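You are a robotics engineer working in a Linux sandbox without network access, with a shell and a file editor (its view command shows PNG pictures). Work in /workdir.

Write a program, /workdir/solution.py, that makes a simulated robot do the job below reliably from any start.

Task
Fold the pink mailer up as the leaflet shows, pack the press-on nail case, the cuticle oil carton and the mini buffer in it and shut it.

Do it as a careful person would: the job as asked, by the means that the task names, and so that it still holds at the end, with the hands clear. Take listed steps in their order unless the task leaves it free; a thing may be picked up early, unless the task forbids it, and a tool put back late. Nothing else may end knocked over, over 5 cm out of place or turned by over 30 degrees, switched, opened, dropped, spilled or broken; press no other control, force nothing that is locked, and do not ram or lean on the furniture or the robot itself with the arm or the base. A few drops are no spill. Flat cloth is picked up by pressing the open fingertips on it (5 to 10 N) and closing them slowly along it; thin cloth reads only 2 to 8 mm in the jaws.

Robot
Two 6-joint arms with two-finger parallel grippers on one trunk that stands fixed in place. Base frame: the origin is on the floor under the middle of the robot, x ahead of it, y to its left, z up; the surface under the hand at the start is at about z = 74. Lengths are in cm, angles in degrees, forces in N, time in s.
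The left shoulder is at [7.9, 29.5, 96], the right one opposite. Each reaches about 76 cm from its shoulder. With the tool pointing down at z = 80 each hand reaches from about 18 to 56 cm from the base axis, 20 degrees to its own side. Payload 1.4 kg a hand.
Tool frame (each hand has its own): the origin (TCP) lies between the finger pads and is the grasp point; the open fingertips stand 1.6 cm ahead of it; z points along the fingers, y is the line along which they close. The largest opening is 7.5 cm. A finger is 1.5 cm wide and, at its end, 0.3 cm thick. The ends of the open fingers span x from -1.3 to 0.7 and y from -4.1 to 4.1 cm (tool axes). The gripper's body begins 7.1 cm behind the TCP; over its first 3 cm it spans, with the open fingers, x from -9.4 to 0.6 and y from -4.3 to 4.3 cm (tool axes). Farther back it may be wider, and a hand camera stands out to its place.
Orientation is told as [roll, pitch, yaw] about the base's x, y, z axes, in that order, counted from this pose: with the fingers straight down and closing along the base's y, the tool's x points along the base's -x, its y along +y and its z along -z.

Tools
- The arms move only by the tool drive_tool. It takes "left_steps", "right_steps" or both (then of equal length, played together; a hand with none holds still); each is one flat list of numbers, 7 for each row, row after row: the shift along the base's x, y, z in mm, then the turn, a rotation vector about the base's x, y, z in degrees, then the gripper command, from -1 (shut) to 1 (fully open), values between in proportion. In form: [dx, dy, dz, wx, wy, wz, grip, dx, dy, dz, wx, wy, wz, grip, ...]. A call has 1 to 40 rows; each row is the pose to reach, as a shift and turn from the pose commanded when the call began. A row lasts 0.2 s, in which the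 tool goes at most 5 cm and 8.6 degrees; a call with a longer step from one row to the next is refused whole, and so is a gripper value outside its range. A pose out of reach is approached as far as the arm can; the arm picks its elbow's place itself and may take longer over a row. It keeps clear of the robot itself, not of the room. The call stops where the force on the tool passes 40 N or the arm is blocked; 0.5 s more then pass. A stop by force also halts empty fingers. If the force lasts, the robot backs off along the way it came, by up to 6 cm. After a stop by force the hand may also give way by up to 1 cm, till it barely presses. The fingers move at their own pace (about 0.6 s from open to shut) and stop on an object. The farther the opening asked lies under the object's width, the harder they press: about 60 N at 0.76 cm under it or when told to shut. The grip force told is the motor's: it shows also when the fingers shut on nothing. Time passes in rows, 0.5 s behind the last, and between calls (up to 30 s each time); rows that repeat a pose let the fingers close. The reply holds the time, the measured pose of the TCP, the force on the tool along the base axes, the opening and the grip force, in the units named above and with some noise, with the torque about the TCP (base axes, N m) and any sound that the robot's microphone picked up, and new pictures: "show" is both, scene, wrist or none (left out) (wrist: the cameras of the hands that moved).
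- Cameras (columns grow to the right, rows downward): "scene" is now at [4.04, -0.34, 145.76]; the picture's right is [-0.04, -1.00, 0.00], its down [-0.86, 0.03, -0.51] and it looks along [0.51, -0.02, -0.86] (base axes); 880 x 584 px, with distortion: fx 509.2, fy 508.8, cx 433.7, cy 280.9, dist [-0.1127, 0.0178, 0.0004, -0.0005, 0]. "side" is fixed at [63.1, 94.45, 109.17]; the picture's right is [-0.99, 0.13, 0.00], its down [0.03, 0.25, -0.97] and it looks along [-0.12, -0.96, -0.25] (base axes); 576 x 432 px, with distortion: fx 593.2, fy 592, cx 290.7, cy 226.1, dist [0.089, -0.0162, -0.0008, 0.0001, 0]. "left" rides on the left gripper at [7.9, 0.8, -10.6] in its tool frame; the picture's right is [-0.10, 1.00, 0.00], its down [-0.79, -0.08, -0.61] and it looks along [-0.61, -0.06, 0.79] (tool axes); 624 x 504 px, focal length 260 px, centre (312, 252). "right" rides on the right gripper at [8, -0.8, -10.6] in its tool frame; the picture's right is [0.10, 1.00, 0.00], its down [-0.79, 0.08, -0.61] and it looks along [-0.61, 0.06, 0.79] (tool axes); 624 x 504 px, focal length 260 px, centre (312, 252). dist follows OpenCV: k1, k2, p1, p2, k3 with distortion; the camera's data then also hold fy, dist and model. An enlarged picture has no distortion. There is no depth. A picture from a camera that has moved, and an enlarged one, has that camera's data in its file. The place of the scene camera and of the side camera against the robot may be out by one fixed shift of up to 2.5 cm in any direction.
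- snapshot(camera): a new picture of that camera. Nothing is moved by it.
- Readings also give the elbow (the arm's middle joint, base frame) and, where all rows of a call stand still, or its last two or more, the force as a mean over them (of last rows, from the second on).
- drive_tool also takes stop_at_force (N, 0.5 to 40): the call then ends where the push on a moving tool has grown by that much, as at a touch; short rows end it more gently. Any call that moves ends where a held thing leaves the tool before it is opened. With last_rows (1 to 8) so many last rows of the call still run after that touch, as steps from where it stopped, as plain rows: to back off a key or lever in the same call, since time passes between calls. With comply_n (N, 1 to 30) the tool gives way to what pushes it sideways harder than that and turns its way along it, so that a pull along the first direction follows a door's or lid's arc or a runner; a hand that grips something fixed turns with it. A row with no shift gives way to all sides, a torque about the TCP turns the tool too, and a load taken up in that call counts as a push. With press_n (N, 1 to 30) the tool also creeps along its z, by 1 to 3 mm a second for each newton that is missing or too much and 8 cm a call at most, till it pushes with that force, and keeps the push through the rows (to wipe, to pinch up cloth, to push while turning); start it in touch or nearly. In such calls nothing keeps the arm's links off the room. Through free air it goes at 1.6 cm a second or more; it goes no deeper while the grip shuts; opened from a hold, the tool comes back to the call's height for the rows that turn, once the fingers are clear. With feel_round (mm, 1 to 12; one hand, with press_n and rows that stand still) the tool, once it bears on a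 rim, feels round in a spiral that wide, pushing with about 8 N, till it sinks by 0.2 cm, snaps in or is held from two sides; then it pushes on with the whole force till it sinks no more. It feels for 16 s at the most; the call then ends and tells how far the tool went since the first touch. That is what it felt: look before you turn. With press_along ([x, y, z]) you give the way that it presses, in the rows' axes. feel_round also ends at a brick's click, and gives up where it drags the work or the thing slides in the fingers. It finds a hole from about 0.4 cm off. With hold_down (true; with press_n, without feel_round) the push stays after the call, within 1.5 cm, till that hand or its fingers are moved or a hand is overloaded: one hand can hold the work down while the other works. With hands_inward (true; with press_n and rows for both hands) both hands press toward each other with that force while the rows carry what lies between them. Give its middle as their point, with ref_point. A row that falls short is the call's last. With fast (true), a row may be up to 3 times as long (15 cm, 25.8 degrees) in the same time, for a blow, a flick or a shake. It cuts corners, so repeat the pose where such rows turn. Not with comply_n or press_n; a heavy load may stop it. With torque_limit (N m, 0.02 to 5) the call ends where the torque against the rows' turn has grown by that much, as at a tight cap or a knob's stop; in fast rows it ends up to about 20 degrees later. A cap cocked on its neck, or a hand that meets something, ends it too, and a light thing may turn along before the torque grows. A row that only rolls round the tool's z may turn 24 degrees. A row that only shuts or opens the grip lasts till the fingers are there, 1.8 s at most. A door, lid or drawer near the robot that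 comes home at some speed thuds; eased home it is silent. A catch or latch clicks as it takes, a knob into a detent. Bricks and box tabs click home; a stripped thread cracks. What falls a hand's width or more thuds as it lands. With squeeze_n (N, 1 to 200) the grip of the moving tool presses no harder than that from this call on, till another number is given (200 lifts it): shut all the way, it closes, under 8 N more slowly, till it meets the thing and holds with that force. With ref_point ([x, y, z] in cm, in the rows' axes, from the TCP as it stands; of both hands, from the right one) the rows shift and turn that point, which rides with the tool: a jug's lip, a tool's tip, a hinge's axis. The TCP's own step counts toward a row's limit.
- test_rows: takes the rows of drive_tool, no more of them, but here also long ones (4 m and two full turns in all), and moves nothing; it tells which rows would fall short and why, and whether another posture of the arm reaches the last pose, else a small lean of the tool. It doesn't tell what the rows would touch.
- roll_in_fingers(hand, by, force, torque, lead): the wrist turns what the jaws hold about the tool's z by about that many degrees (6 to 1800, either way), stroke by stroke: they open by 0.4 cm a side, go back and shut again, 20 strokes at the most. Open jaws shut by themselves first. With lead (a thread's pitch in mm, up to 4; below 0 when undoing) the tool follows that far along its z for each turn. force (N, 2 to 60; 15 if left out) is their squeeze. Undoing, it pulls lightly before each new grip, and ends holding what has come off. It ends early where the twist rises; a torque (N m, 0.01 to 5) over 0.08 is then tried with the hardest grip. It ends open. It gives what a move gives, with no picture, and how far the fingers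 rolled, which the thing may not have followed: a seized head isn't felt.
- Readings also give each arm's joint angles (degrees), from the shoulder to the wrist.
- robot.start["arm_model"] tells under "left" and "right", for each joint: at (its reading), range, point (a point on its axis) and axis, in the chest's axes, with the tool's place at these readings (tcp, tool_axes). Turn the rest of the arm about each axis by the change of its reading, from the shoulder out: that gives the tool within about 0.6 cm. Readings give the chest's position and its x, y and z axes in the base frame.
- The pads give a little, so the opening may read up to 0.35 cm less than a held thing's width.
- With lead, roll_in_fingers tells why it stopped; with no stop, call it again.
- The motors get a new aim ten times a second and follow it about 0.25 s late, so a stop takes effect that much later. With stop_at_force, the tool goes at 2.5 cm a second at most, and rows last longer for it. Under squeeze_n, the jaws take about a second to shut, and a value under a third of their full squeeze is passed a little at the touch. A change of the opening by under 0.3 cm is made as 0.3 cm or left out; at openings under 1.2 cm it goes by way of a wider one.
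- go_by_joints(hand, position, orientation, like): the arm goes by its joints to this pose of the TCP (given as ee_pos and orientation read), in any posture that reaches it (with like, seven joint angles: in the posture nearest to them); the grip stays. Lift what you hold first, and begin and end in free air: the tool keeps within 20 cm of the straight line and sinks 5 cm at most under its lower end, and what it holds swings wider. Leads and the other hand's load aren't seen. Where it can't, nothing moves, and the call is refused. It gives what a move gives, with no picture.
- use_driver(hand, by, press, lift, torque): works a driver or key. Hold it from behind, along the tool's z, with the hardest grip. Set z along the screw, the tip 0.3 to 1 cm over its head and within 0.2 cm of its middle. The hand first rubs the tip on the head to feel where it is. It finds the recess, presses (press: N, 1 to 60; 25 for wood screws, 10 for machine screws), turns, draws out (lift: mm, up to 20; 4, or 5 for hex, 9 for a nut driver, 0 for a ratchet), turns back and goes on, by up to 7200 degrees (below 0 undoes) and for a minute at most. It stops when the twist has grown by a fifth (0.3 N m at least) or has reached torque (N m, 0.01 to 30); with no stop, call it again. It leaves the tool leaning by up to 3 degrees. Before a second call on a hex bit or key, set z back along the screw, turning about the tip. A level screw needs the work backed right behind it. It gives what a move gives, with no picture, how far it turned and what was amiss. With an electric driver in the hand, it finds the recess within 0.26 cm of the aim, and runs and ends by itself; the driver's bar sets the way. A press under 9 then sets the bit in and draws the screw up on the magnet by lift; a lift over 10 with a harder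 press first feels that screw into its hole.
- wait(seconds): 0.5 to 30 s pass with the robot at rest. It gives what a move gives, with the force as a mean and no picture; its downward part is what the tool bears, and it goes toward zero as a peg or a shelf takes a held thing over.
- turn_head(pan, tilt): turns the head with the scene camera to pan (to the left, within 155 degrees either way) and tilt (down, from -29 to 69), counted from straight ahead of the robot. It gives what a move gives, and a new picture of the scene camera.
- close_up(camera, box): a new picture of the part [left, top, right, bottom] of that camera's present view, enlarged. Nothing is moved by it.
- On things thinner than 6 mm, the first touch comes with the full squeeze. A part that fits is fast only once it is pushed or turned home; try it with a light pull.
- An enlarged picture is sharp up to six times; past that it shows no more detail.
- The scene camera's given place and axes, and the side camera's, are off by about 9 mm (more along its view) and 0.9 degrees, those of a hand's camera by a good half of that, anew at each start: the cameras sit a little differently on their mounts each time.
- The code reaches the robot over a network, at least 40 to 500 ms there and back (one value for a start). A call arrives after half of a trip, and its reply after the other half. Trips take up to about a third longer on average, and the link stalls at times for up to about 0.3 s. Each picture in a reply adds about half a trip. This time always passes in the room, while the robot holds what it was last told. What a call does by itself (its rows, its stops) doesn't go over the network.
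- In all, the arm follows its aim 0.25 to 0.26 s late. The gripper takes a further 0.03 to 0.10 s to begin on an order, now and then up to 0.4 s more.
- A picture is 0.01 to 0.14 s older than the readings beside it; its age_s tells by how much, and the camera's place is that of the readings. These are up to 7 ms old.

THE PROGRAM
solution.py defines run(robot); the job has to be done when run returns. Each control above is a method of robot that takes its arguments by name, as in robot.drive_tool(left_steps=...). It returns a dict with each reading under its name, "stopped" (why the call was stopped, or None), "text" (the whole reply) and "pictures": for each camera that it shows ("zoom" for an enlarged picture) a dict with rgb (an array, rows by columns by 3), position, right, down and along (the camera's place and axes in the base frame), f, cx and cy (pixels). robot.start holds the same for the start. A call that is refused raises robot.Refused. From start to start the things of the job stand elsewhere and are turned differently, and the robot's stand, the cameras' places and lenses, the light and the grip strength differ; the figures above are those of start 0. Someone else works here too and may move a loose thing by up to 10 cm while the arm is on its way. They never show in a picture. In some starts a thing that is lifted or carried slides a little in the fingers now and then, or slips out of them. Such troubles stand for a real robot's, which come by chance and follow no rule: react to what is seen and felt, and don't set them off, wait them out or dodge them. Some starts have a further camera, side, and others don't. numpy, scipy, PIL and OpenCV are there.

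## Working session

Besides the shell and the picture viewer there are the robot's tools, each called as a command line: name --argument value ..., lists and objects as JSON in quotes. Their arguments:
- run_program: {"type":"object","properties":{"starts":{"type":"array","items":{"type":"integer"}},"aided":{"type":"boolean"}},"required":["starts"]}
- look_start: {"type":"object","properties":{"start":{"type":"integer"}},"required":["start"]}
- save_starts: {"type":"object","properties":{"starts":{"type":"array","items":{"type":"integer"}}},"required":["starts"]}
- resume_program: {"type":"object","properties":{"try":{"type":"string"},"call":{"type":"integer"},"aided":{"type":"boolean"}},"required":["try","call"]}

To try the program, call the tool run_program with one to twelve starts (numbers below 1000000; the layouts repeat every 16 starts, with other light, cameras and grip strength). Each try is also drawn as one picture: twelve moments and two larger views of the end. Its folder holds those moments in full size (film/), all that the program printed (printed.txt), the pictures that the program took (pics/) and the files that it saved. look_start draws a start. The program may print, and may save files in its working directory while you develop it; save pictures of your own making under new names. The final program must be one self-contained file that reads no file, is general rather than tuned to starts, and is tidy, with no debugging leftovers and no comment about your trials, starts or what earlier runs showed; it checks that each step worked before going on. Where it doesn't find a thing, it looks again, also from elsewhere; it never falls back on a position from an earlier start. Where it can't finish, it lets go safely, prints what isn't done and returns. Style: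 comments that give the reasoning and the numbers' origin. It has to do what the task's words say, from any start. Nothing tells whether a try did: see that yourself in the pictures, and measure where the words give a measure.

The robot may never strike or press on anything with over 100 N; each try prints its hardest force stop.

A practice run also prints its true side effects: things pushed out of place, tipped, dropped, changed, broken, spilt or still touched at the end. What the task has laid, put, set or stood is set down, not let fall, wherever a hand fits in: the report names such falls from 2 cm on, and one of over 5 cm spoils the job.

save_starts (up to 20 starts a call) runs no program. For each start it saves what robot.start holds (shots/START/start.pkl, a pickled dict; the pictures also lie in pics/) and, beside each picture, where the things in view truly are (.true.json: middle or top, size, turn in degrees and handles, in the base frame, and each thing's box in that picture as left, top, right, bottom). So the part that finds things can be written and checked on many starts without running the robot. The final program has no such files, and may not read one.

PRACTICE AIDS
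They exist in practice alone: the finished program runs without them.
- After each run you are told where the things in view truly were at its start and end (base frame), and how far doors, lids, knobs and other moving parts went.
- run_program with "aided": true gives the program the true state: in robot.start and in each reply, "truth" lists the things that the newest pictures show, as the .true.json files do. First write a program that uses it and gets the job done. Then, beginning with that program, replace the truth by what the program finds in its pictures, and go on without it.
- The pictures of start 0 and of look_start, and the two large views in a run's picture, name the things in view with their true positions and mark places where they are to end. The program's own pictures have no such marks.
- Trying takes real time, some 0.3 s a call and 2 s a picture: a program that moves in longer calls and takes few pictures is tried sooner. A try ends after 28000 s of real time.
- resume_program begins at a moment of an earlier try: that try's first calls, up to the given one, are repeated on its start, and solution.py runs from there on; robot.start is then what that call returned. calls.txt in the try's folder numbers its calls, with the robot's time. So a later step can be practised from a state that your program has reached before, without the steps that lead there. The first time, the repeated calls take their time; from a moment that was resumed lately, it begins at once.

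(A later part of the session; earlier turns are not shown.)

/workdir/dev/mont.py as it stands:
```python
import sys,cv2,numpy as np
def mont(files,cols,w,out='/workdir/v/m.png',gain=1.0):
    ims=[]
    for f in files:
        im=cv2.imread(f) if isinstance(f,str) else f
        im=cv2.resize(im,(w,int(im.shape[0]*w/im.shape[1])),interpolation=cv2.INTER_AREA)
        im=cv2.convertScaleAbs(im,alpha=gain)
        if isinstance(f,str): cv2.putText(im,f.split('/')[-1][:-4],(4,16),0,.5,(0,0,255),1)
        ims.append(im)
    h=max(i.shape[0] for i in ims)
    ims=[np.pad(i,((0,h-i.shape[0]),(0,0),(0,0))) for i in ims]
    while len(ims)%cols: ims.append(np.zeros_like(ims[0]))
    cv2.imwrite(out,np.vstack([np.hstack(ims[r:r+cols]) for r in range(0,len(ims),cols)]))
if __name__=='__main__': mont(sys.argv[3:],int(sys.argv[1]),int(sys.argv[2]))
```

```bash
cd /workdir/src; ./ov 140 | cut -c1-1100; ./lg 140_start91 | cut -c1-220
```

```text
start80: find@0 wings@3 wings@87 wings@132 back@158 front@201 front@257 ear@289 ear@329 ear@347 ear@374 side@393 side@447 case@502 case@522 carton@554 buffer@586 buffer@603 tray@630 sq@642 tuck@662 lid@694 ![jaws did not get over fold.] tuck@728 lid@749
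start81: find@0 wings@3 wings@61 back@111 front@155 front@188 ear@232 ear@284 ![ear did not turn from there.] ear@316 ear@353 ear@394 side@413 side@469 case@533 carton@562 buffer@606 tuck@635 lid@668
start83: find@0 wings@3 wings@73 back@130 front@175 front@209 ear@243 ear@283 ear@301 ear@330 side@350 side@416 side@429 case@480 carton@510 buffer@555 sq@585 tuck@606 lid@639 ![left hand fell short: arm would meet other arm.] lid@679 ![no hand can slide mailer to where there is room.] lid@681 ![jaws did not get over card.] lid@722
start84: find@0 wings@3 wings@58 back@98 front@141 front@176 ear@207 ear@245 ear@262 ear@292 side@310 side@375 side@434 side@492 case@542 carton@571 buffer@604 tuck@644 lid@677
start85: find@0 wings@3 wings@55 wings@74 back@132 front@175 front@210 ![jaws did not get over card.] front@225 ear@263 ear@302 ear@329 ear@368 side@386 side@439 case@500 carton@529 buffer@572 sq@599 tuck@637 lid@669
start86: find@0 wings@3 wings@67 back@117 front@158 front@202 front@233 ear@253 ear@291 ear@308 ear@335 side@354 ![right hand fell short: arm would meet other arm.] side@431 side@487 case@500 case@520 carton@549 buffer@592 tray@620 tuck@632 lid@665
start90: find@0 wings@3 ![left hand stopped: stopped in row 9 (left hand): force on to] wings@18 wings@84 wings@130 back@149 front@195 front@229 ear@274 ear@314 ear@332 ear@361 side@379 side@432 case@500 carton@529 buffer@561 tray@589 tray@601 sq@612 tuck@646 lid@689 ![right hand fell short: arm would meet robot's body.]
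start91: find@0 wings@3 ![right hand stopped: stopped in row 5 (right hand): force on ] ![left hand fell short: arm is stretched.] ![left hand fell short: arm is stretched.] ![left hand fell short: arm is stretched.] wings@90 ![left hand fell short: arm is stretched.] ![left hand fell short: arm is stretched.] ![left hand fell short: arm is stretched.] ![left hand fell short: arm is stretched.] wings@112 ![left hand fell short: arm is stretched.] ![left hand fell short: arm is stretched.] ![left hand fell short: arm is stretched.] ![left hand fell short: arm is stretched.] wings@128 ![left hand fell short: arm is stretched.] ![left hand fell short: arm is stretched.] ![left hand fell short: arm is stretched.] ![left hand fell short: arm is stretched.] wings@132 ![left hand fell short: arm is stretched.] ![left hand fell short: arm is stretched.] ![left hand fell short: arm is stretched.] ![left hand fell short: arm is stretched.] wings@136 ![left hand fell short: arm is stretched.] ![left hand fell short: arm is stretched.] ![left hand fell short: arm is stretched.] ![left hand fell 
start92: find@0 wings@3 wings@50 back@101 front@145 front@191 ear@223 ear@261 ear@279 ear@306 side@325 side@387 side@397 case@447 case@468 carton@497 buffer@540 tray@567 tuck@579 lid@613
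start93: find@0 wings@3 wings@40 back@98 front@141 front@185 ear@221 ear@260 ![ear did not turn from there.] ear@291 ear@325 ear@353 side@370 side@434 case@490 carton@519 buffer@550 tuck@578 lid@611 ![jaws did not get over fold.] tuck@650 lid@671 lid@728 ![hands have no room.] lid@730 ![no hand can slide mailer to where there is room.] lid@732 ![no hand can slide mailer to where there is room.] lid@734 ![no hand can slide mailer to where there is room.] lid@736 ![no hand can slide mailer to where there is room.] lid@738 ![no hand can slide mailer to where there is room.] lid@740 ![no hand can slide mailer to where there is room.]
start94: find@0 wings@3 wings@49 back@106 front@148 front@193 front@237 ear@257 ear@294 ear@312 ear@340 side@360 side@420 case@475 carton@507 buffer@539 tuck@566 lid@599
start95: find@0 wings@3 wings@36 wings@84 back@136 front@207 front@253 front@294 ear@314 ear@353 ear@371 ear@400 side@418 side@473 case@532 case@554 carton@584 buffer@615 tray@643 tray@656 tray@667 tray@678 tray@689 tray@700 tray@711 tuck@722 lid@755 tray@799 tray@810 tray@821 tray@832 tray@843 tray@854 tray@865
== 0 find the mailer 0s
3 stock {x=28.8 y=-9.6 yaw=-161}
== 3 bend the wings 7s
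3 SLIDE [30.1 -8.7 -161] [31 -12 -140] [-5 9] 7.5
13 stock {x=31.1 y=-10.5 yaw=-151}
13 SLIDE [31 -10.8 -150.8] [29.9 -10.9 -148.8] [-5 -3] 7.5
23 stock {x=29.2}
23 SLIDE [29.3 -10.1 -148.4] [31 -12 -140] [-5 9] 7.5
33 stock {x=30.6 yaw=-146}
33 PLAN flip_up 2.5 r| l
49 measure r 0.2 wingR~21/22 {wingR=22 y=-11.2 yaw=-142}
49 PLAN sweep_over 2.2 r| l
58 look r 0.1 wingR~21/22 
>> 62 stopped in row 5 (right hand): the force on the tool passed its limit at 40 N (the readings are from after the stop); the commanded pose is now 
Trying to bend the wings: the right hand stopped: stopped in row 5 (right hand): the force on the tool passed its limit at 40 N (the readings are from
>> 69 left the arm is stretched; short by 0.9 cm and 1.0 degrees)
>> 70 left the arm is stretched; short by 3.9 cm and 5.0 degrees)
>> 71 left the arm is stretched; short by 3.3 cm and 4.0 degrees)
>> 73 left the arm is stretched; short by 1.9 cm and 1.0 degrees)
>> 74 left the arm is stretched; short by 1.3 cm and 1.0 degrees)
>> 76 left the arm is stretched; short by 1.8 cm and 2.0 degrees)
While getting clear: the left hand fell short: the arm is stretched.
>> 77 left the arm is stretched; short by 1.8 cm and 2.0 degrees)
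>> 78 left the arm is stretched; short by 3.4 cm and 4.0 degrees)
>> 79 left the arm is stretched; short by 3.9 cm and 5.0 degrees)
>> 81 left the arm is stretched; short by 1.9 cm and 1.0 degrees)
>> 82 left the arm is stretched; short by 1.3 cm and 1.0 degrees)
>> 83 left the arm is stretched; short by 1.8 cm and 2.0 degrees)
While getting clear: the left hand fell short: the arm is stretched.
>> 84 left the arm is stretched; short by 1.8 cm and 2.0 degrees)
>> 85 left the arm is stretched; short by 3.1 cm and 4.0 degrees)
>> 86 left the arm is stretched; short by 3.2 cm and 4.0 degrees)
>> 88 left the arm is stretched; short by 2.0 cm and 1.0 degrees)
>> 89 left the arm is stretched; short by 1.3 cm and 1.0 degrees)
>> 90 left the arm is stretched; short by 1.8 cm and 2.0 degrees)
While getting clear: the left hand fell short: the arm is stretched.
== 90 bend the wings 425s
90 PLAN sweep_over 2.2 r| l
>> 91 left the arm is stretched; short by 2.2 cm and 3.0 degrees)
Trying to bend the wings: the left hand fell short: the arm is stretched.
>> 92 left the arm is stretched; short by 1.8 cm and 2.0 degrees)
>> 93 left the arm is stretched; short by 2.3 cm and 2.0 degrees)
>> 94 left the arm is stretched; short by 3.1 cm and 4.0 degrees)
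>> 96 left the arm is stretched; short by 1.4 cm and 1.0 degrees)
>> 97 left the arm is stretched; short by 1.3 cm and 1.0 degrees)
>> 98 left the arm is stretched; short by 1.8 cm and 2.0 degrees)
While getting clear: the left hand fell short: the arm is stretched.
>> 99 left the arm is stretched; short by 1.9 cm and 2.0 degrees)
>> 100 left the arm is stretched; short by 2.2 cm and 2.0 degrees)
>> 101 left the arm is stretched; short by 2.9 cm and 3.0 degrees)
>> 103 left the arm is stretched; short by 1.3 cm and 1.0 degrees)
>> 104 left the arm is stretched; short by 1.3 cm and 1.0 degrees)
>> 105 left the arm is stretched; short by 2.2 cm and 3.0 degrees)
While getting clear: the left hand fell short: the arm is stretched.
>> 106 left the arm is stretched; short by 2.2 cm and 3.0 degrees)
>> 107 left the arm is stretched; short by 2.7 cm and 3.0 degrees)
>> 108 left the arm is stretched; short by 2.8 cm and 3.0 degrees)
>> 110 left the arm is stretched; short by 1.4 cm and 1.0 degrees)
>> 111 left the arm is stretched; short by 1.3 cm and 1.0 degrees)
>> 112 left the arm is stretched; short by 2.2 cm and 3.0 degrees)
While getting clear: the left hand fell short: the arm is stretched.
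== 112 bend the wings 611s
112 SLIDE [30.7 -11.1 -141] [29.9 -9.4 -135] [-5 3] 7.5
>> 113 left the arm is stretched; short by 2.2 cm and 3.0 degrees)
Trying to bend the wings: the left hand fell short: the arm is stretched.
>> 114 left the arm is stretched; short by 2.3 cm and 3.0 degrees)
>> 115 left the arm is stretched; short by 2.8 cm and 3.0 degrees)
>> 116 left the arm is stretched; short by 2.9 cm and 3.0 degrees)
>> 118 left the arm is stretched; short by 1.7 cm and 0.0 degrees)
>> 119 left the arm is stretched; short by 1.3 cm and 1.0 degrees)
>> 120 left the arm is stretched; short by 2.3 cm and 3.0 degrees)
While getting clear: the left hand fell short: the arm is stretched.
>> 121 left the arm is stretched; short by 2.3 cm and 3.0 degrees)
>> 122 left the arm is stretched; short by 2.9 cm and 3.0 degrees)
>> 123 left the arm is stretched; short by 2.8 cm and 3.0 degrees)
>> 125 left the arm is stretched; short by 3.4 cm and 1.0 degrees)
>> 126 left the arm is stretched; short by 1.3 cm and 1.0 degrees)
>> 127 left the arm is stretched; short by 1.8 cm and 2.0 degrees)
While getting clear: the left hand fell short: the arm is stretched.
>> 128 left the arm is stretched; short by 2.3 cm and 3.0 degrees)
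While getting clear: the left hand fell short: the arm is stretched.
== 128 bend the wings 841s
128 SLIDE [30.7 -11.1 -141] [29.9 -9.4 -135] [-5 3] 7.5
>> 129 left the arm is stretched; short by 2.3 cm and 3.0 degrees)
Trying to bend the wings: the left hand fell short: the arm is stretched.
>> 130 left the arm is stretched; short by 2.3 cm and 3.0 degrees)
While getting clear: the left hand fell short: the arm is stretched.
>> 131 left the arm is stretched; short by 2.3 cm and 3.0 degrees)
While getting clear: the left hand fell short: the arm is stretched.
>> 132 left the arm is stretched; short by 2.3 cm and 3.0 degrees)
While getting clear: the left hand fell short: the arm is stretched.
== 132 bend the wings 1130s
132 SLIDE [30.7 -11.1 -141] [29.9 -9.4 -135] [-5 3] 7.5
>> 133 left the arm is stretched; short by 2.2 cm and 3.0 degrees)
Trying to bend the wings: the left hand fell short: the arm is stretched.
>> 134 left the arm is stretched; short by 2.2 cm and 3.0 degrees)
While getting clear: the left hand fell short: the arm is stretched.
>> 135 left the arm is stretched; short by 2.2 cm and 3.0 degrees)
While getting clear: the left hand fell short: the arm is stretched.
>> 136 left the arm is stretched; short by 2.3 cm and 3.0 degrees)
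While getting clear: the left hand fell short: the arm is stretched.
== 136 bend the wings 1257s
136 SLIDE [30.7 -11.1 -141] [29.9 -9.4 -135] [-5 3] 7.5
>> 137 left the arm is stretched; short by 2.4 cm and 3.0 degrees)
Trying to bend the wings: the left hand fell short: the arm is stretched.
>> 138 left the arm is stretched; short by 2.3 cm and 3.0 degrees)
While getting clear: the left hand fell short: the arm is stretched.
>> 139 left the arm is stretched; short by 2.4 cm and 3.0 degrees)
While getting clear: the left hand fell short: the arm is stretched.
>> 140 left the arm is stretched; short by 2.3 cm and 3.0 degrees)
While getting clear: the left hand fell short: the arm is stretched.
== 140 bend the wings 1377s
140 SLIDE [30.7 -11.1 -141] [29.9 -9.4 -135] [-5 3] 7.5
>> 141 left the arm is stretched; short by 2.3 cm and 3.0 degrees)
Trying to bend the wings: the left hand fell short: the arm is stretched.
>> 142 left the arm is stretched; short by 2.2 cm and 3.0 degrees)
While getting clear: the left hand fell short: the arm is stretched.
>> 143 left the arm is stretched; short by 2.3 cm and 3.0 degrees)
While getting clear: the left hand fell short: the arm is stretched.
>> 144 left the arm is stretched; short by 2.5 cm and 3.0 degrees)
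While getting clear: the left hand fell short: the arm is stretched.
>> 145 left the arm is stretched; short by 2.3 cm and 3.0 degrees)
While getting clear: the left hand fell short: the arm is stretched.
>> 146 left the arm is stretched; short by 2.3 cm and 3.0 degrees)
While getting clear: the left hand fell short: the arm is stretched.
>> 147 left the arm is stretched; short by 2.4 cm and 3.0 degrees)
While getting clear: the left hand fell short: the arm is stretched.
Not done: bend the wings, raise the back wall, raise the front wall, turn the ears in, roll the side walls in, pack the press-on nail case, pack the c
```

```bash
cd /workdir/src; ./lg 140_start93 640 | cut -c1-220; echo; ./lg 140_start95 540 | grep -v "look_at\|in_hand\|look_in" | cut -c1-170
```

```text
641 measure r 3.5 lid~64/40 tuck~110/144 
Trying to shut the lid: the jaws did not get over the fold.
650 stock lid~0/-6 tuck~66/67 {lid=-6 tuck=67 yaw=-155}
== 650 bend the tuck flap 2729s
650 PLAN carry 0.3 r| l
657 look r 0.2 lid~0/-6 tuck~69/67 {topL=82}
661 grip tuck 0.21
671 measure r 0.6 lid~-29/-28 tuck~90/88 {lid=-28 tuck=88 innerL=97}
== 671 shut the lid 2862s
673 SLIDE [36.9 -3.9 -155.8] [40 -6 -150] [6.5 -8.6] front
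675 look l 0.4 front~90/90 
679 grip front 0.21
685 stock {x=39.4 y=-5.9 yaw=-150}
685 PLAN tuck_in 2.5 r| l
692 look r 0.3 lid~-30/-28 tuck~88/88 {topL=85 innerL=94}
695-699 follow tuck 136/139 [-3.9 4.1 2.4] {tuck=139}
701 measure r 0.1 lid~-28/-29 tuck~140/139 
701-709 follow lid 39/39 [3.5 4.2 0.6] {lid=39 tuck=146}
713 measure r 0.5 lid~39/36 tuck~146/147 {lid=36}
713-717 follow lid 71/68 tuck 127/136 [4.1 4.2 3.1] {lid=68 tuck=136 y=-4.7}
728 stock lid~45/42 tuck~70/68 wingL~104/88 {lid=42 tuck=68 wingR=89}
== 728 shut the lid 3053s
Trying to shut the lid: the hands have no room.
730 stock lid~45/42 tuck~70/68 wingL~105/88 
== 730 shut the lid 3112s
Trying to shut the lid: no hand can slide the mailer to where there is room.
732 stock lid~45/42 tuck~66/68 wingL~105/88 
== 732 shut the lid 3180s
Trying to shut the lid: no hand can slide the mailer to where there is room.
734 stock lid~45/42 tuck~70/68 wingL~106/88 
== 734 shut the lid 3238s
Trying to shut the lid: no hand can slide the mailer to where there is room.
736 stock lid~45/42 tuck~71/68 wingL~106/88 
== 736 shut the lid 3296s
Trying to shut the lid: no hand can slide the mailer to where there is room.
738 stock lid~45/42 tuck~70/68 wingL~107/88 
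== 738 shut the lid 3352s
Trying to shut the lid: no hand can slide the mailer to where there is room.
740 stock lid~45/42 tuck~70/68 wingL~107/88 
== 740 shut the lid 3406s
Trying to shut the lid: no hand can slide the mailer to where there is room.
742 stock lid~45/42 tuck~68/68 wingL~108/88 
744 stock wingL~108/88 
Not done: shut the lid, set the wings square, bend the tuck flap.

549 stock 
554 goods tray[-31 15.5 0]56 case[-26.4 16.8 0.4]-35 true[-26.8 17.4 0.4]-35 t0 carton[-30.5 11.2 0.4]-36 true[-31 11.5 0.4]-35 t0 buffer[-33.7 6.6 0.
== 554 pack the press-on nail case 2412s
556 stock 
560 goods tray[-30.5 15.6 0]56 case[-26.5 16.8 0.4]-35 true[-26.8 17.4 0.4]-35 t0 carton[-30.5 11.2 0.4]-36 true[-31 11.5 0.4]-35 t0 buffer[-33.8 6.6 
560 PLAN pick_and_put 1.5 l [9.8 -16 -2.6 1.8 180] z[0.5 0.2 -0.8] x[-0.9 0.1 -0.5]
584 look r 0.1 wingR~96/90 {back=89}
== 584 pack the cuticle oil carton 2484s
587 stock 
590 goods tray[-30.3 15.9 0]56 carton[-30.4 11.6 0.4]-36 true[-30.9 11.7 0.4]-35 t0 buffer[-33.7 7 0.4]-36 true[-34.1 7.1 0.4]-35 t0
590 PLAN pick_and_put 1.7 l [0 -16 -2 -2.9 0] z[0.5 -0.2 -0.8] x[-0.9 -0.1 -0.5]
== 615 pack the mini buffer 2564s
618 stock 
620 goods tray[-30.5 16 0]56 buffer[-33.7 6.9 0.4]-35 true[-34.2 7.1 0.4]-35 t0
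620 PLAN pick_and_put 1.9 l [-14 16 5.8 0.8 270] z[0.2 0.5 -0.8] x[0.1 -0.9 -0.5]
== 643 put the tray back 2633s
643 PLAN press_on 2.1 l [2.5 4.5] z[0.2 -0.1 -1] x[-0.9 0.3 -0.3]
655 stock 
656 goods tray[-20.1 8.3 0]-53
== 656 put the tray back 2669s
656 PLAN press_on 2.5 l [2.5 -3] z[0 0 -1] x[-1 0.1 0]
666 stock 
667 goods tray[-24.2 13.2 0]-71
== 667 put the tray back 2696s
667 PLAN press_on 2.5 l [2.5 -3] z[0.1 0.2 -1] x[-0.4 -0.9 -0.3]
677 stock 
678 goods tray[-19.1 16.1 0]81
== 678 put the tray back 2722s
678 PLAN press_on 2.5 l [0 0] z[0.5 0.1 -0.9] x[-0.9 -0.1 -0.5]
688 stock 
689 goods tray[-18.8 12.1 0]65
== 689 put the tray back 2748s
689 PLAN press_on 2.5 l [2.5 0] z[0.2 0.1 -1] x[-0.9 -0.3 -0.3]
699 stock 
700 goods tray[-23.5 12.1 0]56
== 700 put the tray back 2772s
700 PLAN press_on 2.5 l [2.5 4.5] z[0 0 -1] x[-0.3 -0.9 0]
710 stock 
711 goods tray[-24.1 9.2 0]48
== 711 put the tray back 2798s
711 PLAN press_on 2.5 l [2.5 4.5] z[0 0 -1] x[-1 -0.1 0]
721 stock 
722 goods tray[-27.1 11.9 0]34
== 722 bend the tuck flap 2826s
722 SLIDE [40.2 -6.2 -100.4] [40 -3 -150] [6.5 -8.6] front
724 look r 0.4 front~90/90 
728 grip front 0.18
734 stock {y=-2.8 yaw=-151}
734 PLAN carry 0.6 r| l
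741 look r 0.5 lid~-56/-54 tuck~0/1 
745 grip tuck 0.22
755 measure r 0.4 lid~-48/-49 tuck~77/78 {lid=-49 tuck=78 x=39.7}
== 755 shut the lid 2989s
755 PLAN tuck_in 2.0 r| l
764 look r 0.2 lid~-48/-49 tuck~79/78 
767-771 follow tuck 135/138 [-5.5 6.8 -0.1] {tuck=138}
773 measure r 0.1 lid~-50/-50 tuck~139/138 
773-780 follow lid 39/40 tuck 140/140 [5.8 4.2 2.1] {back=91 lid=40 tuck=140}
784 measure r 0.5 lid~43/40 tuck~139/140 
784-788 follow lid 72/70 tuck 126/132 [8 7.1 3.7] {lid=70 tuck=132}
799 stock lid~92/91 tuck~95/89 {lid=91 tuck=89}
== 799 put the tray back 3144s
799 PLAN press_on 2.5 l [0 4.5] z[0 0 -1] x[0.9 -0.3 0]
809 stock tuck~99/89 {x=38.5}
810 goods tray[-22.4 -6.7 0]76
== 810 put the tray back 3174s
810 PLAN press_on 2.5 l [-2.5 3] z[0 0 -1] x[0.9 -0.5 0]
820 stock tuck~101/89 {x=36.6 y=-4.0 yaw=-146}
821 goods tray[-22.8 -7.8 0]67
== 821 put the tray back 3206s
821 PLAN press_on 2.5 l [0 3] z[0 0 -1] x[-0.6 -0.8 0]
831 stock tuck~101/89 
832 goods tray[-27.2 -7.1 0]61
== 832 put the tray back 3231s
832 PLAN press_on 2.5 l [2.5 4.5] z[0 0 -1] x[-0.6 -0.8 0]
842 stock tuck~97/89 
843 goods tray[-28.3 -5.4 0]55
== 843 put the tray back 3256s
843 PLAN press_on 2.5 l [-2.5 4.5] z[0 0 -1] x[1 -0.1 0]
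853 stock tuck~101/89 
854 goods tray[-22.9 -6.6 0]48
== 854 put the tray back 3279s
854 PLAN press_on 2.5 l [0 3] z[0 0 -1] x[-0.5 -0.9 0]
864 stock tuck~101/89 
865 goods tray[-26.5 -4.7 0]44
== 865 put the tray back 3304s
865 PLAN press_on 2.5 l [2.5 4.5] z[0 0 -1] x[-0.9 -0.5 0]
875 stock 
876 goods tray[-27.1 -3.3 0]41
878 stock 
Not done: put the tray back.
```

```bash
cd /workdir/runs; ls 140_start93 | grep fit07[0-3] | tr '\n' ' '; ls 140_start95 | grep fit05[3-6] | tr '\n' ' '; ls 140_start91/film 140_start93/film| tr '\n' ' '; cd ../src; ./tt2 140_start91 49 92 | cut -c1-120; ./tt2 140_start93 700 728 | cut -c1-120; ./lg 140_start93 611 642 | cut -c1-150; grep -n "def back_off" -A42 i_bench.py
```

```text
fit0701.jpg fit0701h.jpg fit0713.jpg fit0713h.jpg fit0728h.jpg fit0730h.jpg fit0732h.jpg fit0734h.jpg fit0736h.jpg fit0738h.jpg fit0532h.jpg fit0534h.jpg fit0538h.jpg fit0549h.jpg fit0554h.jpg fit0556h.jpg fit0560h.jpg 140_start91/film: 00_0s.png 01_46s.png 02_67s.png 03_84s.png 04_104s.png 05_125s.png 06_150s.png 07_188s.png 08_226s.png 09_290s.png 10_413s.png 11_489s.png  140_start93/film: 00_0s.png 01_117s.png 02_190s.png 03_396s.png 04_695s.png 05_952s.png 06_1141s.png 07_1219s.png 08_1517s.png 09_1754s.png 10_1817s.png 11_1855s.png 50 l [-4.8 9 2.9] [-0 0.3 1] [1 1 -0] F[-0 -1 -3] o0.0
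51 r [15 31.4 37.2] [0.2 0.1 0.2] [1 0 -1] F[-2 1 -2] o7.51
52 l [-5.2 10 4.7] [0.2 -0 -0.4] [1 -0 -0] F[2 -8 1] o7.48
54 l [-5.1 10.1 1.5] [0.1 -0.1 -0.1] [0 -0 -0] F[1 -6 4] o0.0
55 l [-5.1 9.7 0.3] [0.1 0.2 0.1] [1 1 -0] p[0 0 -6] F[-2 2 8] o0.0
56 l [-5 9.4 -0.3] [0.1 0.6 0.7] [1 1 -0] p[0 0 -22] F[-0 -3 25] o0.0
56 l [-5 9.4 -0.3] [0.1 0.6 0.7] [1 1 -0] p[0 0 -22] F[-0 -3 25] o0.0
57 r [13.6 19.7 5.2] [-0.1 0.4 0.3] [1 0 0] F[-0 -0 4] o3.51
59 r [13.9 18.9 2.5] [-0.4 1.1 0.5] [3 1 0] F[2 1 2] o3.51
60 r [13.7 19.7 1.6] [-0.3 0.4 -0.1] [1 1 0] F[6 -1 15] o3.48
61 l [-4.9 9.4 -0.3] [-0.1 0.6 0.7] [1 1 -0] p[2 0 -22] F[-2 -4 24] o0.0
62 r [12.9 20.1 1.8] [0 0 0] [0 -0 0] F[-2 1 -1] o3.51
63 r [12.9 20.1 1.8] [-0 -0 0] [-0 0 0] F[-2 1 -1] o3.51
64 r [12.9 20.1 1.8] [-0 0 -0] [0 -0 0] F[-2 0 -0] o3.51
65 r [12.9 20.1 1.8] [-0 0 -0] [0 -0 0] F[-2 1 -1] o3.51
66 r [12.7 20.3 2] [0.2 -0.1 -0.2] [-0 -1 -0] F[-2 0 1] o4.48
67 r [16.7 17.6 7.4] [-0.2 0.5 0.1] [0 0 -0] F[-2 -0 -5] o4.51
68 r [16.9 17 14.6] [-0.2 0.6 0.1] [0 0 -0] F[-3 -0 -5] o4.51
69 l [-5.2 17.7 10.4] [0.2 -7.3 -9.7] [-17 5 -1] p[1 -0 -7] F[1 -4 2] o0.0
70 l [-5.1 17.5 10.1] [0.1 -7.2 -9.4] [-16 5 -1] p[1 -0 -7] F[-0 -5 3] o0.0
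71 l [-5 17.9 10.7] [0.1 -7.5 -10] [-18 5 -1] p[1 -0 -7] F[-0 -3 1] o0.0
72 l [-5 17.8 10.7] [0.1 -7.5 -10] [-17 5 -1] p[1 -0 -7] F[-1 -0 1] o7.51
73 l [-5 17.8 10.7] [0.1 -7.4 -10] [-17 5 -1] p[1 -0 -7] F[-0 0 0] o7.51
74 l [-5 17.8 10.7] [0.1 -7.4 -10] [-17 5 -1] p[1 -0 -7] F[-0 -1 1] o7.51
75 r [15.7 31.4 36.9] [-0.4 0.2 0.5] [1 1 1] F[3 -4 -7] o7.51
76 l [-5 18.2 11.7] [0.1 -7.8 -11] [-18 6 -1] p[1 -0 -7] F[-1 -2 2] o7.51
77 l [-4.9 18.4 12.4] [-0 -7.9 -11.7] [-19 6 -1] p[1 -0 -7] F[-1 -3 2] o7.51
78 l [-4.9 18.9 13.7] [-0 -8.4 -13] [-21 6 -2] p[1 -0 -7] F[-1 -1 2] o7.51
79 l [-4.9 19 14] [-0 -8.5 -13.2] [-22 7 -2] p[1 -0 -7] F[-1 -2 2] o7.51
80 l [-4.8 19 14] [-0 -8.5 -13.2] [-22 7 -2] p[1 -0 -7] F[-0 -1 1] o7.51
81 l [-4.8 19 14] [-0 -8.5 -13.3] [-22 7 -2] p[1 -0 -7] F[-0 0 1] o7.51
82 l [-4.8 19 14.1] [-0.1 -8.5 -13.3] [-22 7 -2] p[1 -0 -7] F[-1 1 1] o7.51
83 l [-4.8 19.2 14.6] [-0.1 -8.7 -13.8] [-22 7 -2] p[1 -0 -7] F[-1 -1 2] o7.51
84 l [-4.8 19.5 15.6] [-0.1 -9 -14.8] [-24 7 -2] p[1 -0 -7] F[-1 0 0] o7.51
85 l [-4.8 19.9 16.7] [-0.1 -9.4 -15.9] [-26 8 -2] p[1 -0 -7] F[-1 1 3] o7.51
86 l [-4.7 20 17] [-0.1 -9.5 -16.2] [-26 8 -2] p[1 -0 -7] F[0 0 1] o7.51
87 l [-4.7 20 17] [-0.1 -9.5 -16.2] [-26 8 -2] p[1 -0 -7] F[0 0 1] o7.51
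88 l [-4.8 20.2 17.8] [-0.1 -9.7 -16.9] [-27 8 -2] p[1 -0 -7] F[-2 1 2] o7.51
89 l [-4.8 20.2 17.9] [-0.1 -9.6 -17] [-27 8 -2] p[1 -0 -7] F[-1 2 3] o7.51
90 l [-4.7 20.2 18.2] [-0.2 -9.7 -17.3] [-27 8 -2] p[1 -0 -7] F[-1 -0 1] o7.51
91 l [-4.6 20.2 17.6] [-0.3 -9.6 -16.7] [-27 9 -2] p[1 -0 -7] F[-0 -2 -1] o0.0
92 l [-4.6 20.5 19.1] [-0.3 -9.9 -18.1] [-28 9 -2] p[1 -0 -7] F[-2 3 2] o0.0
702 r [0.5 5.8 14.3] [-0.4 0.7 0.4] [2 1 -1] p[-0 -2 -1] F[-7 3 1] o3.24
703 r [0.5 3.4 13.9] [-0.5 0.1 0.4] [1 1 -0] p[-0 -0 -1] F[4 0 2] o3.22
704 r [0.5 1.4 12.8] [-0.5 -0.2 0.4] [1 1 0] p[-1 1 -1] F[8 3 2] o3.24
705 r [0.4 0.1 11.4] [-0.4 -0.6 0.2] [0 1 1] p[-1 2 -1] F[7 3 1] o3.24
706 r [0.4 0 11.5] [-0.3 -0.5 0.2] [-0 1 1] p[-1 1 -1] F[6 4 2] o3.24
707 r [0.4 -0 11.5] [-0.3 -0.4 0.2] [0 1 1] p[-2 -0 -1] F[6 5 1] o3.24
708 r [0.3 -0.1 11.5] [-0.3 -0.4 0.1] [0 1 1] p[-2 -1 -1] F[4 4 1] o3.24
710 l [-8.3 -4.4 9.2] [-0.3 0.2 1.1] [1 2 0] F[0 -0 -5] o0.0
711 l [-24.6 -44.9 38] [-0.2 -0.1 -0.6] [0 -1 1] F[-2 1 2] o7.5
714 r [0.4 -0.8 10.1] [-0.4 -0.4 0.4] [0 1 0] p[-0 0 -4] F[5 4 3] o3.27
715 r [0.3 -1.6 9] [-0.2 -0.5 0.2] [-0 1 0] p[-0 -1 -3] F[5 6 3] o3.33
716 r [0 -2.8 7.8] [-0 0 0.1] [0 -0 0] p[-0 -2 -2] F[4 4 3] o3.82
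718 r [0.1 -3.2 7.9] [-0.1 -0.3 0.3] [-1 0 0] p[0 -1 -4] F[-5 -3 2] o4.55
719 r [0.1 -2.9 9.9] [-0.1 -0.8 -0.8] [-3 -0 1] p[-0 -1 -4] F[-2 -2 10] o4.71
720 r [0.2 -3.6 8.5] [-0.2 -0.2 0.6] [-0 1 0] p[-0 -0 -5] F[-1 -1 6] o4.67
721 r [0.5 -3.7 7.3] [-0.5 0.7 -0.3] [3 1 -1] p[0 0 -7] F[3 1 13] o2.12
722 r [0.6 -3.6 6.8] [-0.5 0.6 -0.4] [3 1 -1] p[0 1 -9] F[7 0 14] o2.14
723 r [0.4 -3.7 6.8] [-0.4 -0.3 -0.4] [-0 1 0] p[-0 0 -9] F[5 1 14] o0.0
724 r [1 -3.5 6] [-1 -0.4 0.4] [-1 3 1] p[0 0 -21] F[2 -0 24] o0.0
725 r [1.1 -3.1 16.6] [-0 -0.4 0.4] [-1 0 1] F[-0 -1 -4] o0.0
726 r [20.3 33.8 37.6] [-0 0.2 -0.2] [0 -0 -0] F[-1 -1 -4] o7.47
611 measure r 0.5 lid~-53/-53 tuck~78/78 {lid=-53 tuck=78}
== 611 shut the lid 2587s
611 PLAN tuck_in 1.7 r| l
620 look r 0.3 lid~-52/-54 tuck~80/78 
622-626 follow tuck 134/137 [-4.6 6.4 0.1] {back=91 lid=-57 tuck=137}
628 measure r 0.4 lid~-53/-57 tuck~134/137 
628-637 follow lid 39/40 tuck 140/144 [5.8 6.5 0.9] {lid=40 tuck=144}
641 measure r 3.5 lid~64/40 tuck~110/144 
Trying to shut the lid: the jaws did not get over the fold.
276:    def back_off(self):
277-        """Whatever the hands were about: ease the push, open the jaws, and draw the fingers out along their length."""
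278-        holder, self.held, self.space.loads = self.held and self.held.hand, None, {}
279-        for name in sorted(HANDS, key=lambda name: name == holder):
280-            hand = self.hands[name]
281-            if self.mailer and hand.pose[0][2] < TABLE + 26:
282-                # Bent card springs back and takes the soft hand along, so the aim follows it twice.
283-                for step in (lambda p, R: Step(), Step, Step, lambda p, R: Step(jaws=WIDE if p[2] > TABLE + 9 else max(hand.opening + 1, 3), push=hand.push),
284-                             lambda p, R: Step(p - 7 * R[:, 2]), lambda p, R: Step(p + max(3, TABLE + 16 - p[2]) * UP)):
285-                    with suppress(Failed):
286-                        self.rig.move(name, [step(*hand.pose)], stride=1.2, rest=2)
287-
288-    def plan(self, ways, holds):
289-        plan = choose(self.space, self.mailer, ways, holds, self.held)
290-        if not plan or plan.room < 0:
291-            raise Cramped('the hands have no room')
292-        return plan
293-
294-    def prepare(self, ways, holds):
295-        """Choose how to do a piece of work, hold the mailer for it, and bring the working hand over its start."""
296-        plan = self.plan(ways, holds)
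297-        old, new = self.held, plan.hold
298-        if not (old and new and (old.way, old.i, old.hand) == (new.way, new.i, new.hand)):
299-            self.let_go()
300-            self.park(plan.hand if new else OTHER[plan.hand])
301-            if new:
302-                self.hold(new)
303-        self.approach(plan)
304-        return plan
305-
306-    def slide_to(self, goal):
307-        for near in (0.8, 2, 3):
308-            if apart(goal.pose, self.mailer.pose) > near:
309-                plan = plan_slide(self.space, self.mailer, goal)
310-                self.let_go()
311-                self.park(OTHER[plan.hand])
312-                self.hold(plan)
313-                self.survey()
314-
315-    def stand(self, home, works, inertia=0.5):
316-        """Slide the mailer to a place near home where the hands have room for these works, unless it is at one."""
317-        for inertia in (inertia, 1.2):
318-            goal = best_stand(self.space, self.mailer, home, works, inertia)[1]
```

```bash
cd /workdir/src; grep -n "def twist" -A200 j_fold.py; grep -n "^def tuck_in" -A62 h_ways.py
```

```text
213:    def twist(self, ways, **rests):
214-        """Bend a flap of the lid by pinching it and turning the wrist. rests are the angles that this should leave."""
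215-        plan = self.prepare(ways, ON_BOX)
216-        rig, hand, name = self.rig, plan.hand, plan.way.pinched
217-        self.look(hand, **{'lid': 8, name: 8})
218-        steps = self.grip(plan, name)
219-        for step in steps[1:-1]:
220-            rig.move(hand, [step], stride=1.2)
221-        self.mailer = self.mailer.but(**rests)
222-        rig.go(hand, jaws=4.5, rest=2)
223-        rig.move(hand, steps[-1:])
224-        self.measure(hand, **{'lid': 12, name: 15})
225-
226-    def hem(self, way, name):
227-        """Get the jaws astride a fold of the lid."""
228-        plan = self.prepare([way], ON_BOX)
229-        rig, hand = self.rig, plan.hand
230-        self.look(hand, **{'lid': 6, name: 6})
231-        steps = plan.steps(self.mailer)
232-        rig.move(hand, steps[:2])
233-        rig.settle(hand, steps[1])
234-        rig.follow(hand, steps[1:5], pace=1.5, most=3)
235-        return plan, steps
236-
237-    def refold_wing(self, name):
238-        plan, steps = self.hem(refold(name), name)
239-        self.rig.go(plan.hand, jaws=steps[5].jaws, rest=3)
240-        self.mailer = steps[-1].mailer
241-        self.rig.move(plan.hand, steps[-2:-1], stride=0.8, rest=2)
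242-        self.rig.move(plan.hand, steps[-1:])
243-
244-    def over_fold(self, hand, state):
245-        """See that the jaws are astride the fold between lid and tuck flap. Gives how far they reach over it."""
246-        self.mailer = state.moved(self.mailer.centre, self.mailer.yaw)
247-        self.measure(hand.name, lid=8, tuck=20)
248-        (p, R), (fold, along, face) = hand.pose, self.mailer.crease('tuck')
249-        depth = (fold - p - TIP * R[:, 2]) @ along
250-        if depth < 2 or (p - fold) @ face < -0.3:
251-            raise Failed('the jaws did not get over the fold')
252-        return depth
253-
254-    def take_lid(self):
255-        """Bring the lid half down by its fold with the tuck flap. Gives the hand, and the steps that shut it from that grip."""
256-        plan, steps = self.hem(tuck_in(), 'tuck')
257-        hand, rest = self.hands[plan.hand], self.mailer.angle['lid']
258-
259-        def steps_from(state):
260-            way = tuck_in(self.over_fold(hand, state))
261-            return list(way.steps(self.mailer.but(lid=rest), way.turn[plan.i], way.spot[plan.i]))
262-        steps = steps_from(steps[4].mailer)
263-        self.mailer = self.rig.follow(hand.name, [steps[4]._replace(push=steps[5].push), *steps[5:10]], 2.2, 4, self.mailer.v)
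264-        if self.mailer.angle['lid'] < 32:
265-            raise Jammed('a wing has caught on its side wall')
266-        # The hand on the lid holds the mailer now, and a wing needs the room where the other one is.
267-        self.let_go()
268-        self.park(OTHER[hand.name])
269-        return hand, steps_from(self.mailer)[9:]
270-
271-    def shut(self, force):
272-        rig, (hand, steps) = self.rig, self.take_lid()
273-        if rig.follow(hand.name, steps[:4], 1.3, 4, self.mailer.v).angle['lid'] < 65:
274-            raise Failed('the lid did not go down')
275-        for step in steps[4:]:
276-            rig.move(hand.name, [step], stride=0.8)
277-            if hand.pose[0][2] > step.p[2] + 1.8:
278-                raise Failed('the tuck flap did not go in')
279-        self.press_home(hand, force)
280-
281-    def press_again(self, force):
282-        plan = self.prepare([press_lid()], [])
283-        self.look(plan.hand, lid=8)
284-        self.rig.move(plan.hand, plan.steps(self.mailer)[1:], stride=0.6)
285-        self.press_home(self.hands[plan.hand], force)
286-
287-    def press_home(self, hand, force):
288-        # The lid counts as ajar until it is seen to have stayed down.
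289-        self.mailer = self.mailer.but(lid=66, tuck=98)
290-        self.rig.go(hand.name, push=-force * UP, stride=0.6, rest=3)
291-        p, R = hand.pose
292-        self.rig.move(hand.name, [Step(p, R), Step(p + 11 * UP)], stride=0.7)
293-
294-
290:def tuck_in(depth=HEM):
291-    """The lid is lowered by its fold, with the tuck flap held back. Inside the front wall the jaws let it unfold.
292-
293-    The flap is not squeezed flat, for it has to spring against that wall to hold the lid.
294-    """
295-    def steps(mailer, turn, spot):
296-        def step(lid, tuck, jaws, steep=0, along=0, more=0, depth=depth):
297-            # The push along the lid goes through the flap, 3 cm from the lid, and so helps to shut it.
298-            onto = max(crease_torque(17.5, lid - mailer.angle['lid']) - 3 * along, 0) / (11.4 - depth)
299-            return astride(mailer.but(lid=lid, tuck=tuck), 'tuck', turn, spot, jaws, depth, 0, steep, (along, onto + more))
300-        yield from lay_over(mailer, 'tuck', turn, spot)
301-        # By the last of these the push is steep enough for the mailer to stay in place without being held.
302-        for lid, along in zip(np.linspace(mailer.angle['lid'], 40, 6)[1:], (2, 2, 2, 2.5, 3)):
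303-            yield step(lid, 140, HEM_JAWS, 0, along)
304-        # By degrees the tool comes to halve the angle between lid and flap.
305-        for lid, half, steep, along in ((50, 21, 10, 2.5), (61, 23, 20, 1.5), (72, 27, 29, 0.5)):
306-            yield step(lid, 180 - 2 * half, max(HEM_JAWS, 2 * min(depth, 4) * sin(half) + 2 * CARD), steep, along)
307-        # Then the front finger climbs over the ridge, and comes down on the lid just behind it.
308-        for lid, steep, ahead, more in ((72, 50, 0.9, 0), (73, 80, 1.0, 0), (78, 100, 1.0, 1), (89, 105, -1.5, 3), (91, 91, -1.5, 5)):
309-            yield step(lid, 178 - lid, depth + ahead, steep, 0.5, more)
310-        yield step(91, 90, 0, 82, 0, 6, 1.5)
311-    return Way(steps, in_plane((0, 1), SLANTS), [(u, 23.6) for u in (-2, 0, 2)], ('tuck', 'lid', 'front'), cost=(0.3, 0, 0.3), held_for=10)
312-
313-
314-def press_lid():
315-    """Shut fingertips press down a lid whose flap is inside the front wall."""
316-    def steps(mailer, turn, spot):
317-        for lid, gap, force in ((mailer.angle['lid'], 4, 0), (mailer.angle['lid'], 1, 0), (91, 0, 10)):
318-            R, state = mailer.R @ turn, mailer.but(lid=lid, tuck=181 - lid)
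319-            yield Step(state.on('lid', spot, -CARD / 2 - gap) - R[..., 2] * TIP + corner_drop(R), R, 0, -force * UP, state)
320-    R, lean = leaning((0, 15))
321-    return Way(steps, (R, lean / 30), [(0, 22)], ('lid', 'tuck', 'front'))
322-
323-
324-def z_fold(bend, wing, lid):
325-    """The right wing, pinched, carries the lid's crease round the back wall's arc while the lid keeps its slope.
326-
327-    A pinch slips at about 0.8 N m, so it is as near to that crease as the wing's shape allows.
328-    """
329-    def steps(mailer, turn, spot):
330-        p, R = pinch(mailer, 'wingR', turn, spot)
331-        yield Step(p - 5.5 * R[..., 2], R, 3.5, ZERO, mailer)
332-        yield Step(p, R, 3.5, ZERO, mailer)
333-        rest, first = mailer.angle['back'], mailer.angle['back'] + mailer.angle['lid']
334-        for back in np.linspace(rest, bend, 8):
335-            slope = np.interp(back, (rest, bend), (first, lid))
336-            state = mailer.but(back=back, lid=slope - back, wingR=np.interp(back, (rest, rest + 30), (mailer.angle['wingR'], wing)))
337-            force = (crease_torque(19, back, rest) + crease_torque(17.5, max(back - slope, 0))) / 6.3
338-            yield Step(*pinch(state, 'wingR', turn, spot), 0, force * state.across('back')[1], state)
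339-    return Way(steps, in_plane((1, 0), SLANTS), [(9.9, 15)], ('lid', 'table'), 'wingR', abs(wing - 92) / 60 + abs(lid - 40) / 60)
340-
341-
342-def pick_and_put(thing, goals=()):
343-    """Goods are taken by their long sides and set down at one of the goals, each a place and a turn in the mailer."""
344-    width, wide = thing.size[1], min(WIDE, thing.size[1] + 2.8)
345-
346-    def steps(mailer, turn, spot):
347-        def pose(centre, Q, lean, jaws):
348-            R = Q @ spin(lean[..., None] * vec(1, 0, 0)) @ turn
349-            return centre + (0.25 + np.abs(R[..., 2:, 1]) * jaws / 2) * UP + corner_drop(R) - TIP * R[..., 2], R
350-        p, R = pose(thing.centre, thing.R, spot[..., 0], wide)
351-        yield Step(p + 7 * UP, R, wide, ZERO, mailer)
352-        yield Step(p + 2.5 * UP, R, wide, ZERO, mailer)
```

```bash
cd /workdir/runs; python3 /workdir/dev/mont.py 3 620 140_start93/fit0641.jpg 140_start93/fit0713.jpg 140_start93/fit0713h.jpg 140_start93/fit0728h.jpg 140_start95/fit0549h.jpg 140_start95/fit0554h.jpg; cd ../src; ./lg 140_start95 530 548 | cut -c1-200; grep -n "^def carry" -A36 h_ways.py; grep -n "BEND_TUCK =\|ON_BOX =\|EASE_WING =" -A2 *.py | grep -v "^[te][0-9]*.py"; ./lg 140_start83 639 725 | cut -c1-180
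```

```text
532 stock front~90/90 back~90/89 outerR~90/90 {fearR=90 topR=80 innerR=99}
== 532 pack the press-on nail case 2363s
534 stock 
538 goods tray[-19.5 9.9 0]-29 case[-16.6 14.8 0.4]-28 true[-16.8 15.2 0.4]-29 t0 carton[-19.9 8.6 0.4]-28 true[-20.3 8.9 0.4]-29 t0 buffer[-22.7 3.7 
538 PLAN press_on 2.2 l [5 4] z[0.1 0.2 -1] x[-1 0 -0.1]
540 look_at True 0.5
233:def carry(name, out, slants, spots, goals, askew=0):
234-    """A panel is pinched and taken through goals, each a few angles of the creases that it hangs on."""
235-    def steps(mailer, turn, spot):
236-        before, mailer = mailer, mailer.but(**{name: mailer.angle[name] + askew})
237-        p, R = pinch(mailer, name, turn, spot)
238-        yield Step(p - 5.5 * R[..., 2], R, 4.5 + abs(askew) / 10, ZERO, before)
239-        yield Step(p, R, 4.5 + abs(askew) / 10, ZERO, before)
240-        yield Step(p, R, 0, ZERO, mailer)
241-        for goal in goals:
242-            for k in (1 / 3, 1 / 2, 1):
243-                mailer = mailer.toward(goal, k)
244-                p, R = pinch(mailer, name, turn, spot)
245-                yield Step(p, R, 0, ZERO, mailer)
246-        yield Step(p - 5 * R[..., 2], R, 4.5, ZERO, mailer)
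247-    return Way(steps, in_plane(out, slants), spots, pinched=name)
248-
249-
250-def press_top(side, u, force, v=0, leans=(0, -15, 15, -30, 30)):
251-    """The level ends of shut fingers stand across the ridge of a finished side wall."""
252-    def steps(mailer, turn, spot):
253-        R = mailer.R @ turn
254-        p = mailer.on('base', spot, 6.3 + CARD / 2) - R[..., 2] * TIP + corner_drop(R)
255-        yield Step(p + 3 * UP, R, 0, ZERO, mailer)
256-        yield Step(p + UP, R, 0, ZERO, mailer)
257-        yield Step(p, R, 0, -force * UP, mailer)
258-    (R, cost), askew = turns((0, 1), leans, (0, -9, 9), (0, 180)), vec(0, -25, 25, -48, 48)
259-    turned = (spin(np.outer(askew, UP))[:, None] @ R).reshape(-1, 3, 3), np.add.outer(np.abs(askew) / 200, cost).ravel()
260-    return Way(steps, turned, [(SIGN[side] * u, v)], [layer + side for layer in ('outer', 'top', 'inner', 'fear', 'bear', 'wing')] + ['front'])
261-
262-
263-def astride(state, name, turn, spot, jaws, depth, gap=0.0, steep=0.0, push=(0, 0)):
264-    """Jaws astride the fold between the lid and one of its flaps, pushing along the lid and onto it.
265-
266-    The outer fingertip is at a depth past the fold and a gap off the lid, and the fingers are steeper than the lid by an angle.
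267-    """
268-    _, out, face = state.crease(name)
269-    Q = rot(np.cross(face, out), steep)
h_ways.py:386:ON_BOX = [AT_FRONT] + [press_top(side, 9.4, 13, -4.3, (0, -20, 20, -31, 31, -42, 42)) for side in SIGN]
h_ways.py-387-AT_EAR = take_ear('R')
h_ways.py-388-Z_FOLDS = [z_fold(140, wing, lid) for wing in (94, 80) for lid in (24, 38)]
h_ways.py:389:EASE_WING = {name: [carry(name, PANELS[name][2], SLANTS, HANDLES[name], [], -8)] for name in ('wingR', 'wingL')}
h_ways.py-390-# A crease has some play. The lid is left at the front end of its play, so that it does not give way when the flap is laid over.
h_ways.py:391:BEND_TUCK = [carry('tuck', (0, 1), SLANTS, [(u, 25.6) for u in (-4, 0, 4)], [{'lid': -92, 'tuck': 154}, {'lid': -25, 'tuck': 82}], askew)
h_ways.py-392-             for askew in (25, -20)]
h_ways.py-393-
639 measure r 0.9 lid~-49/-51 tuck~78/79 {lid=-51 tuck=79}
== 639 shut the lid 2441s
639 PLAN tuck_in 1.0 r| l
641 look r 0.5 lid~-51/-51 tuck~78/79 
644-649 follow tuck 136/140 [-3.3 6.3 0.4] {tuck=140}
651 measure r 0.7 lid~-50/-52 tuck~145/140 
651-661 follow lid 39/39 tuck 140/145 [4.7 6.5 0.4] {lid=39 tuck=145}
>> 662 left the arm would meet the other arm; short by 0.7 cm and 0.0 degrees)
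Trying to shut the lid: the left hand fell short: the arm would meet the other arm.
679 stock lid~9/8 tuck~100/84 {lid=8 tuck=84 x=34.9 y=-10.4}
== 679 shut the lid 2582s
Trying to shut the lid: no hand can slide the mailer to where there is room.
681 stock lid~9/8 tuck~100/84 
== 681 shut the lid 2630s
681 SLIDE [35.3 -10.4 -159.3] [43 -9 -150] [4 -8.6] front
684 look l 0.3 front~90/90 tuck~100/85 {lid=5}
688 grip front 0.2
695 stock tuck~93/85 {x=42.0 y=-9.3 yaw=-152}
695 PLAN carry 0.6 l| r
703 look l 0.2 lid~0/6 tuck~84/85 
Trying to shut the lid: the jaws did not get over the card.
722 stock lid~0/6 tuck~90/85 
== 722 shut the lid 2798s
722 PLAN tuck_in 2.5 r| l
724 look l 0.3 tuck~92/85 
```

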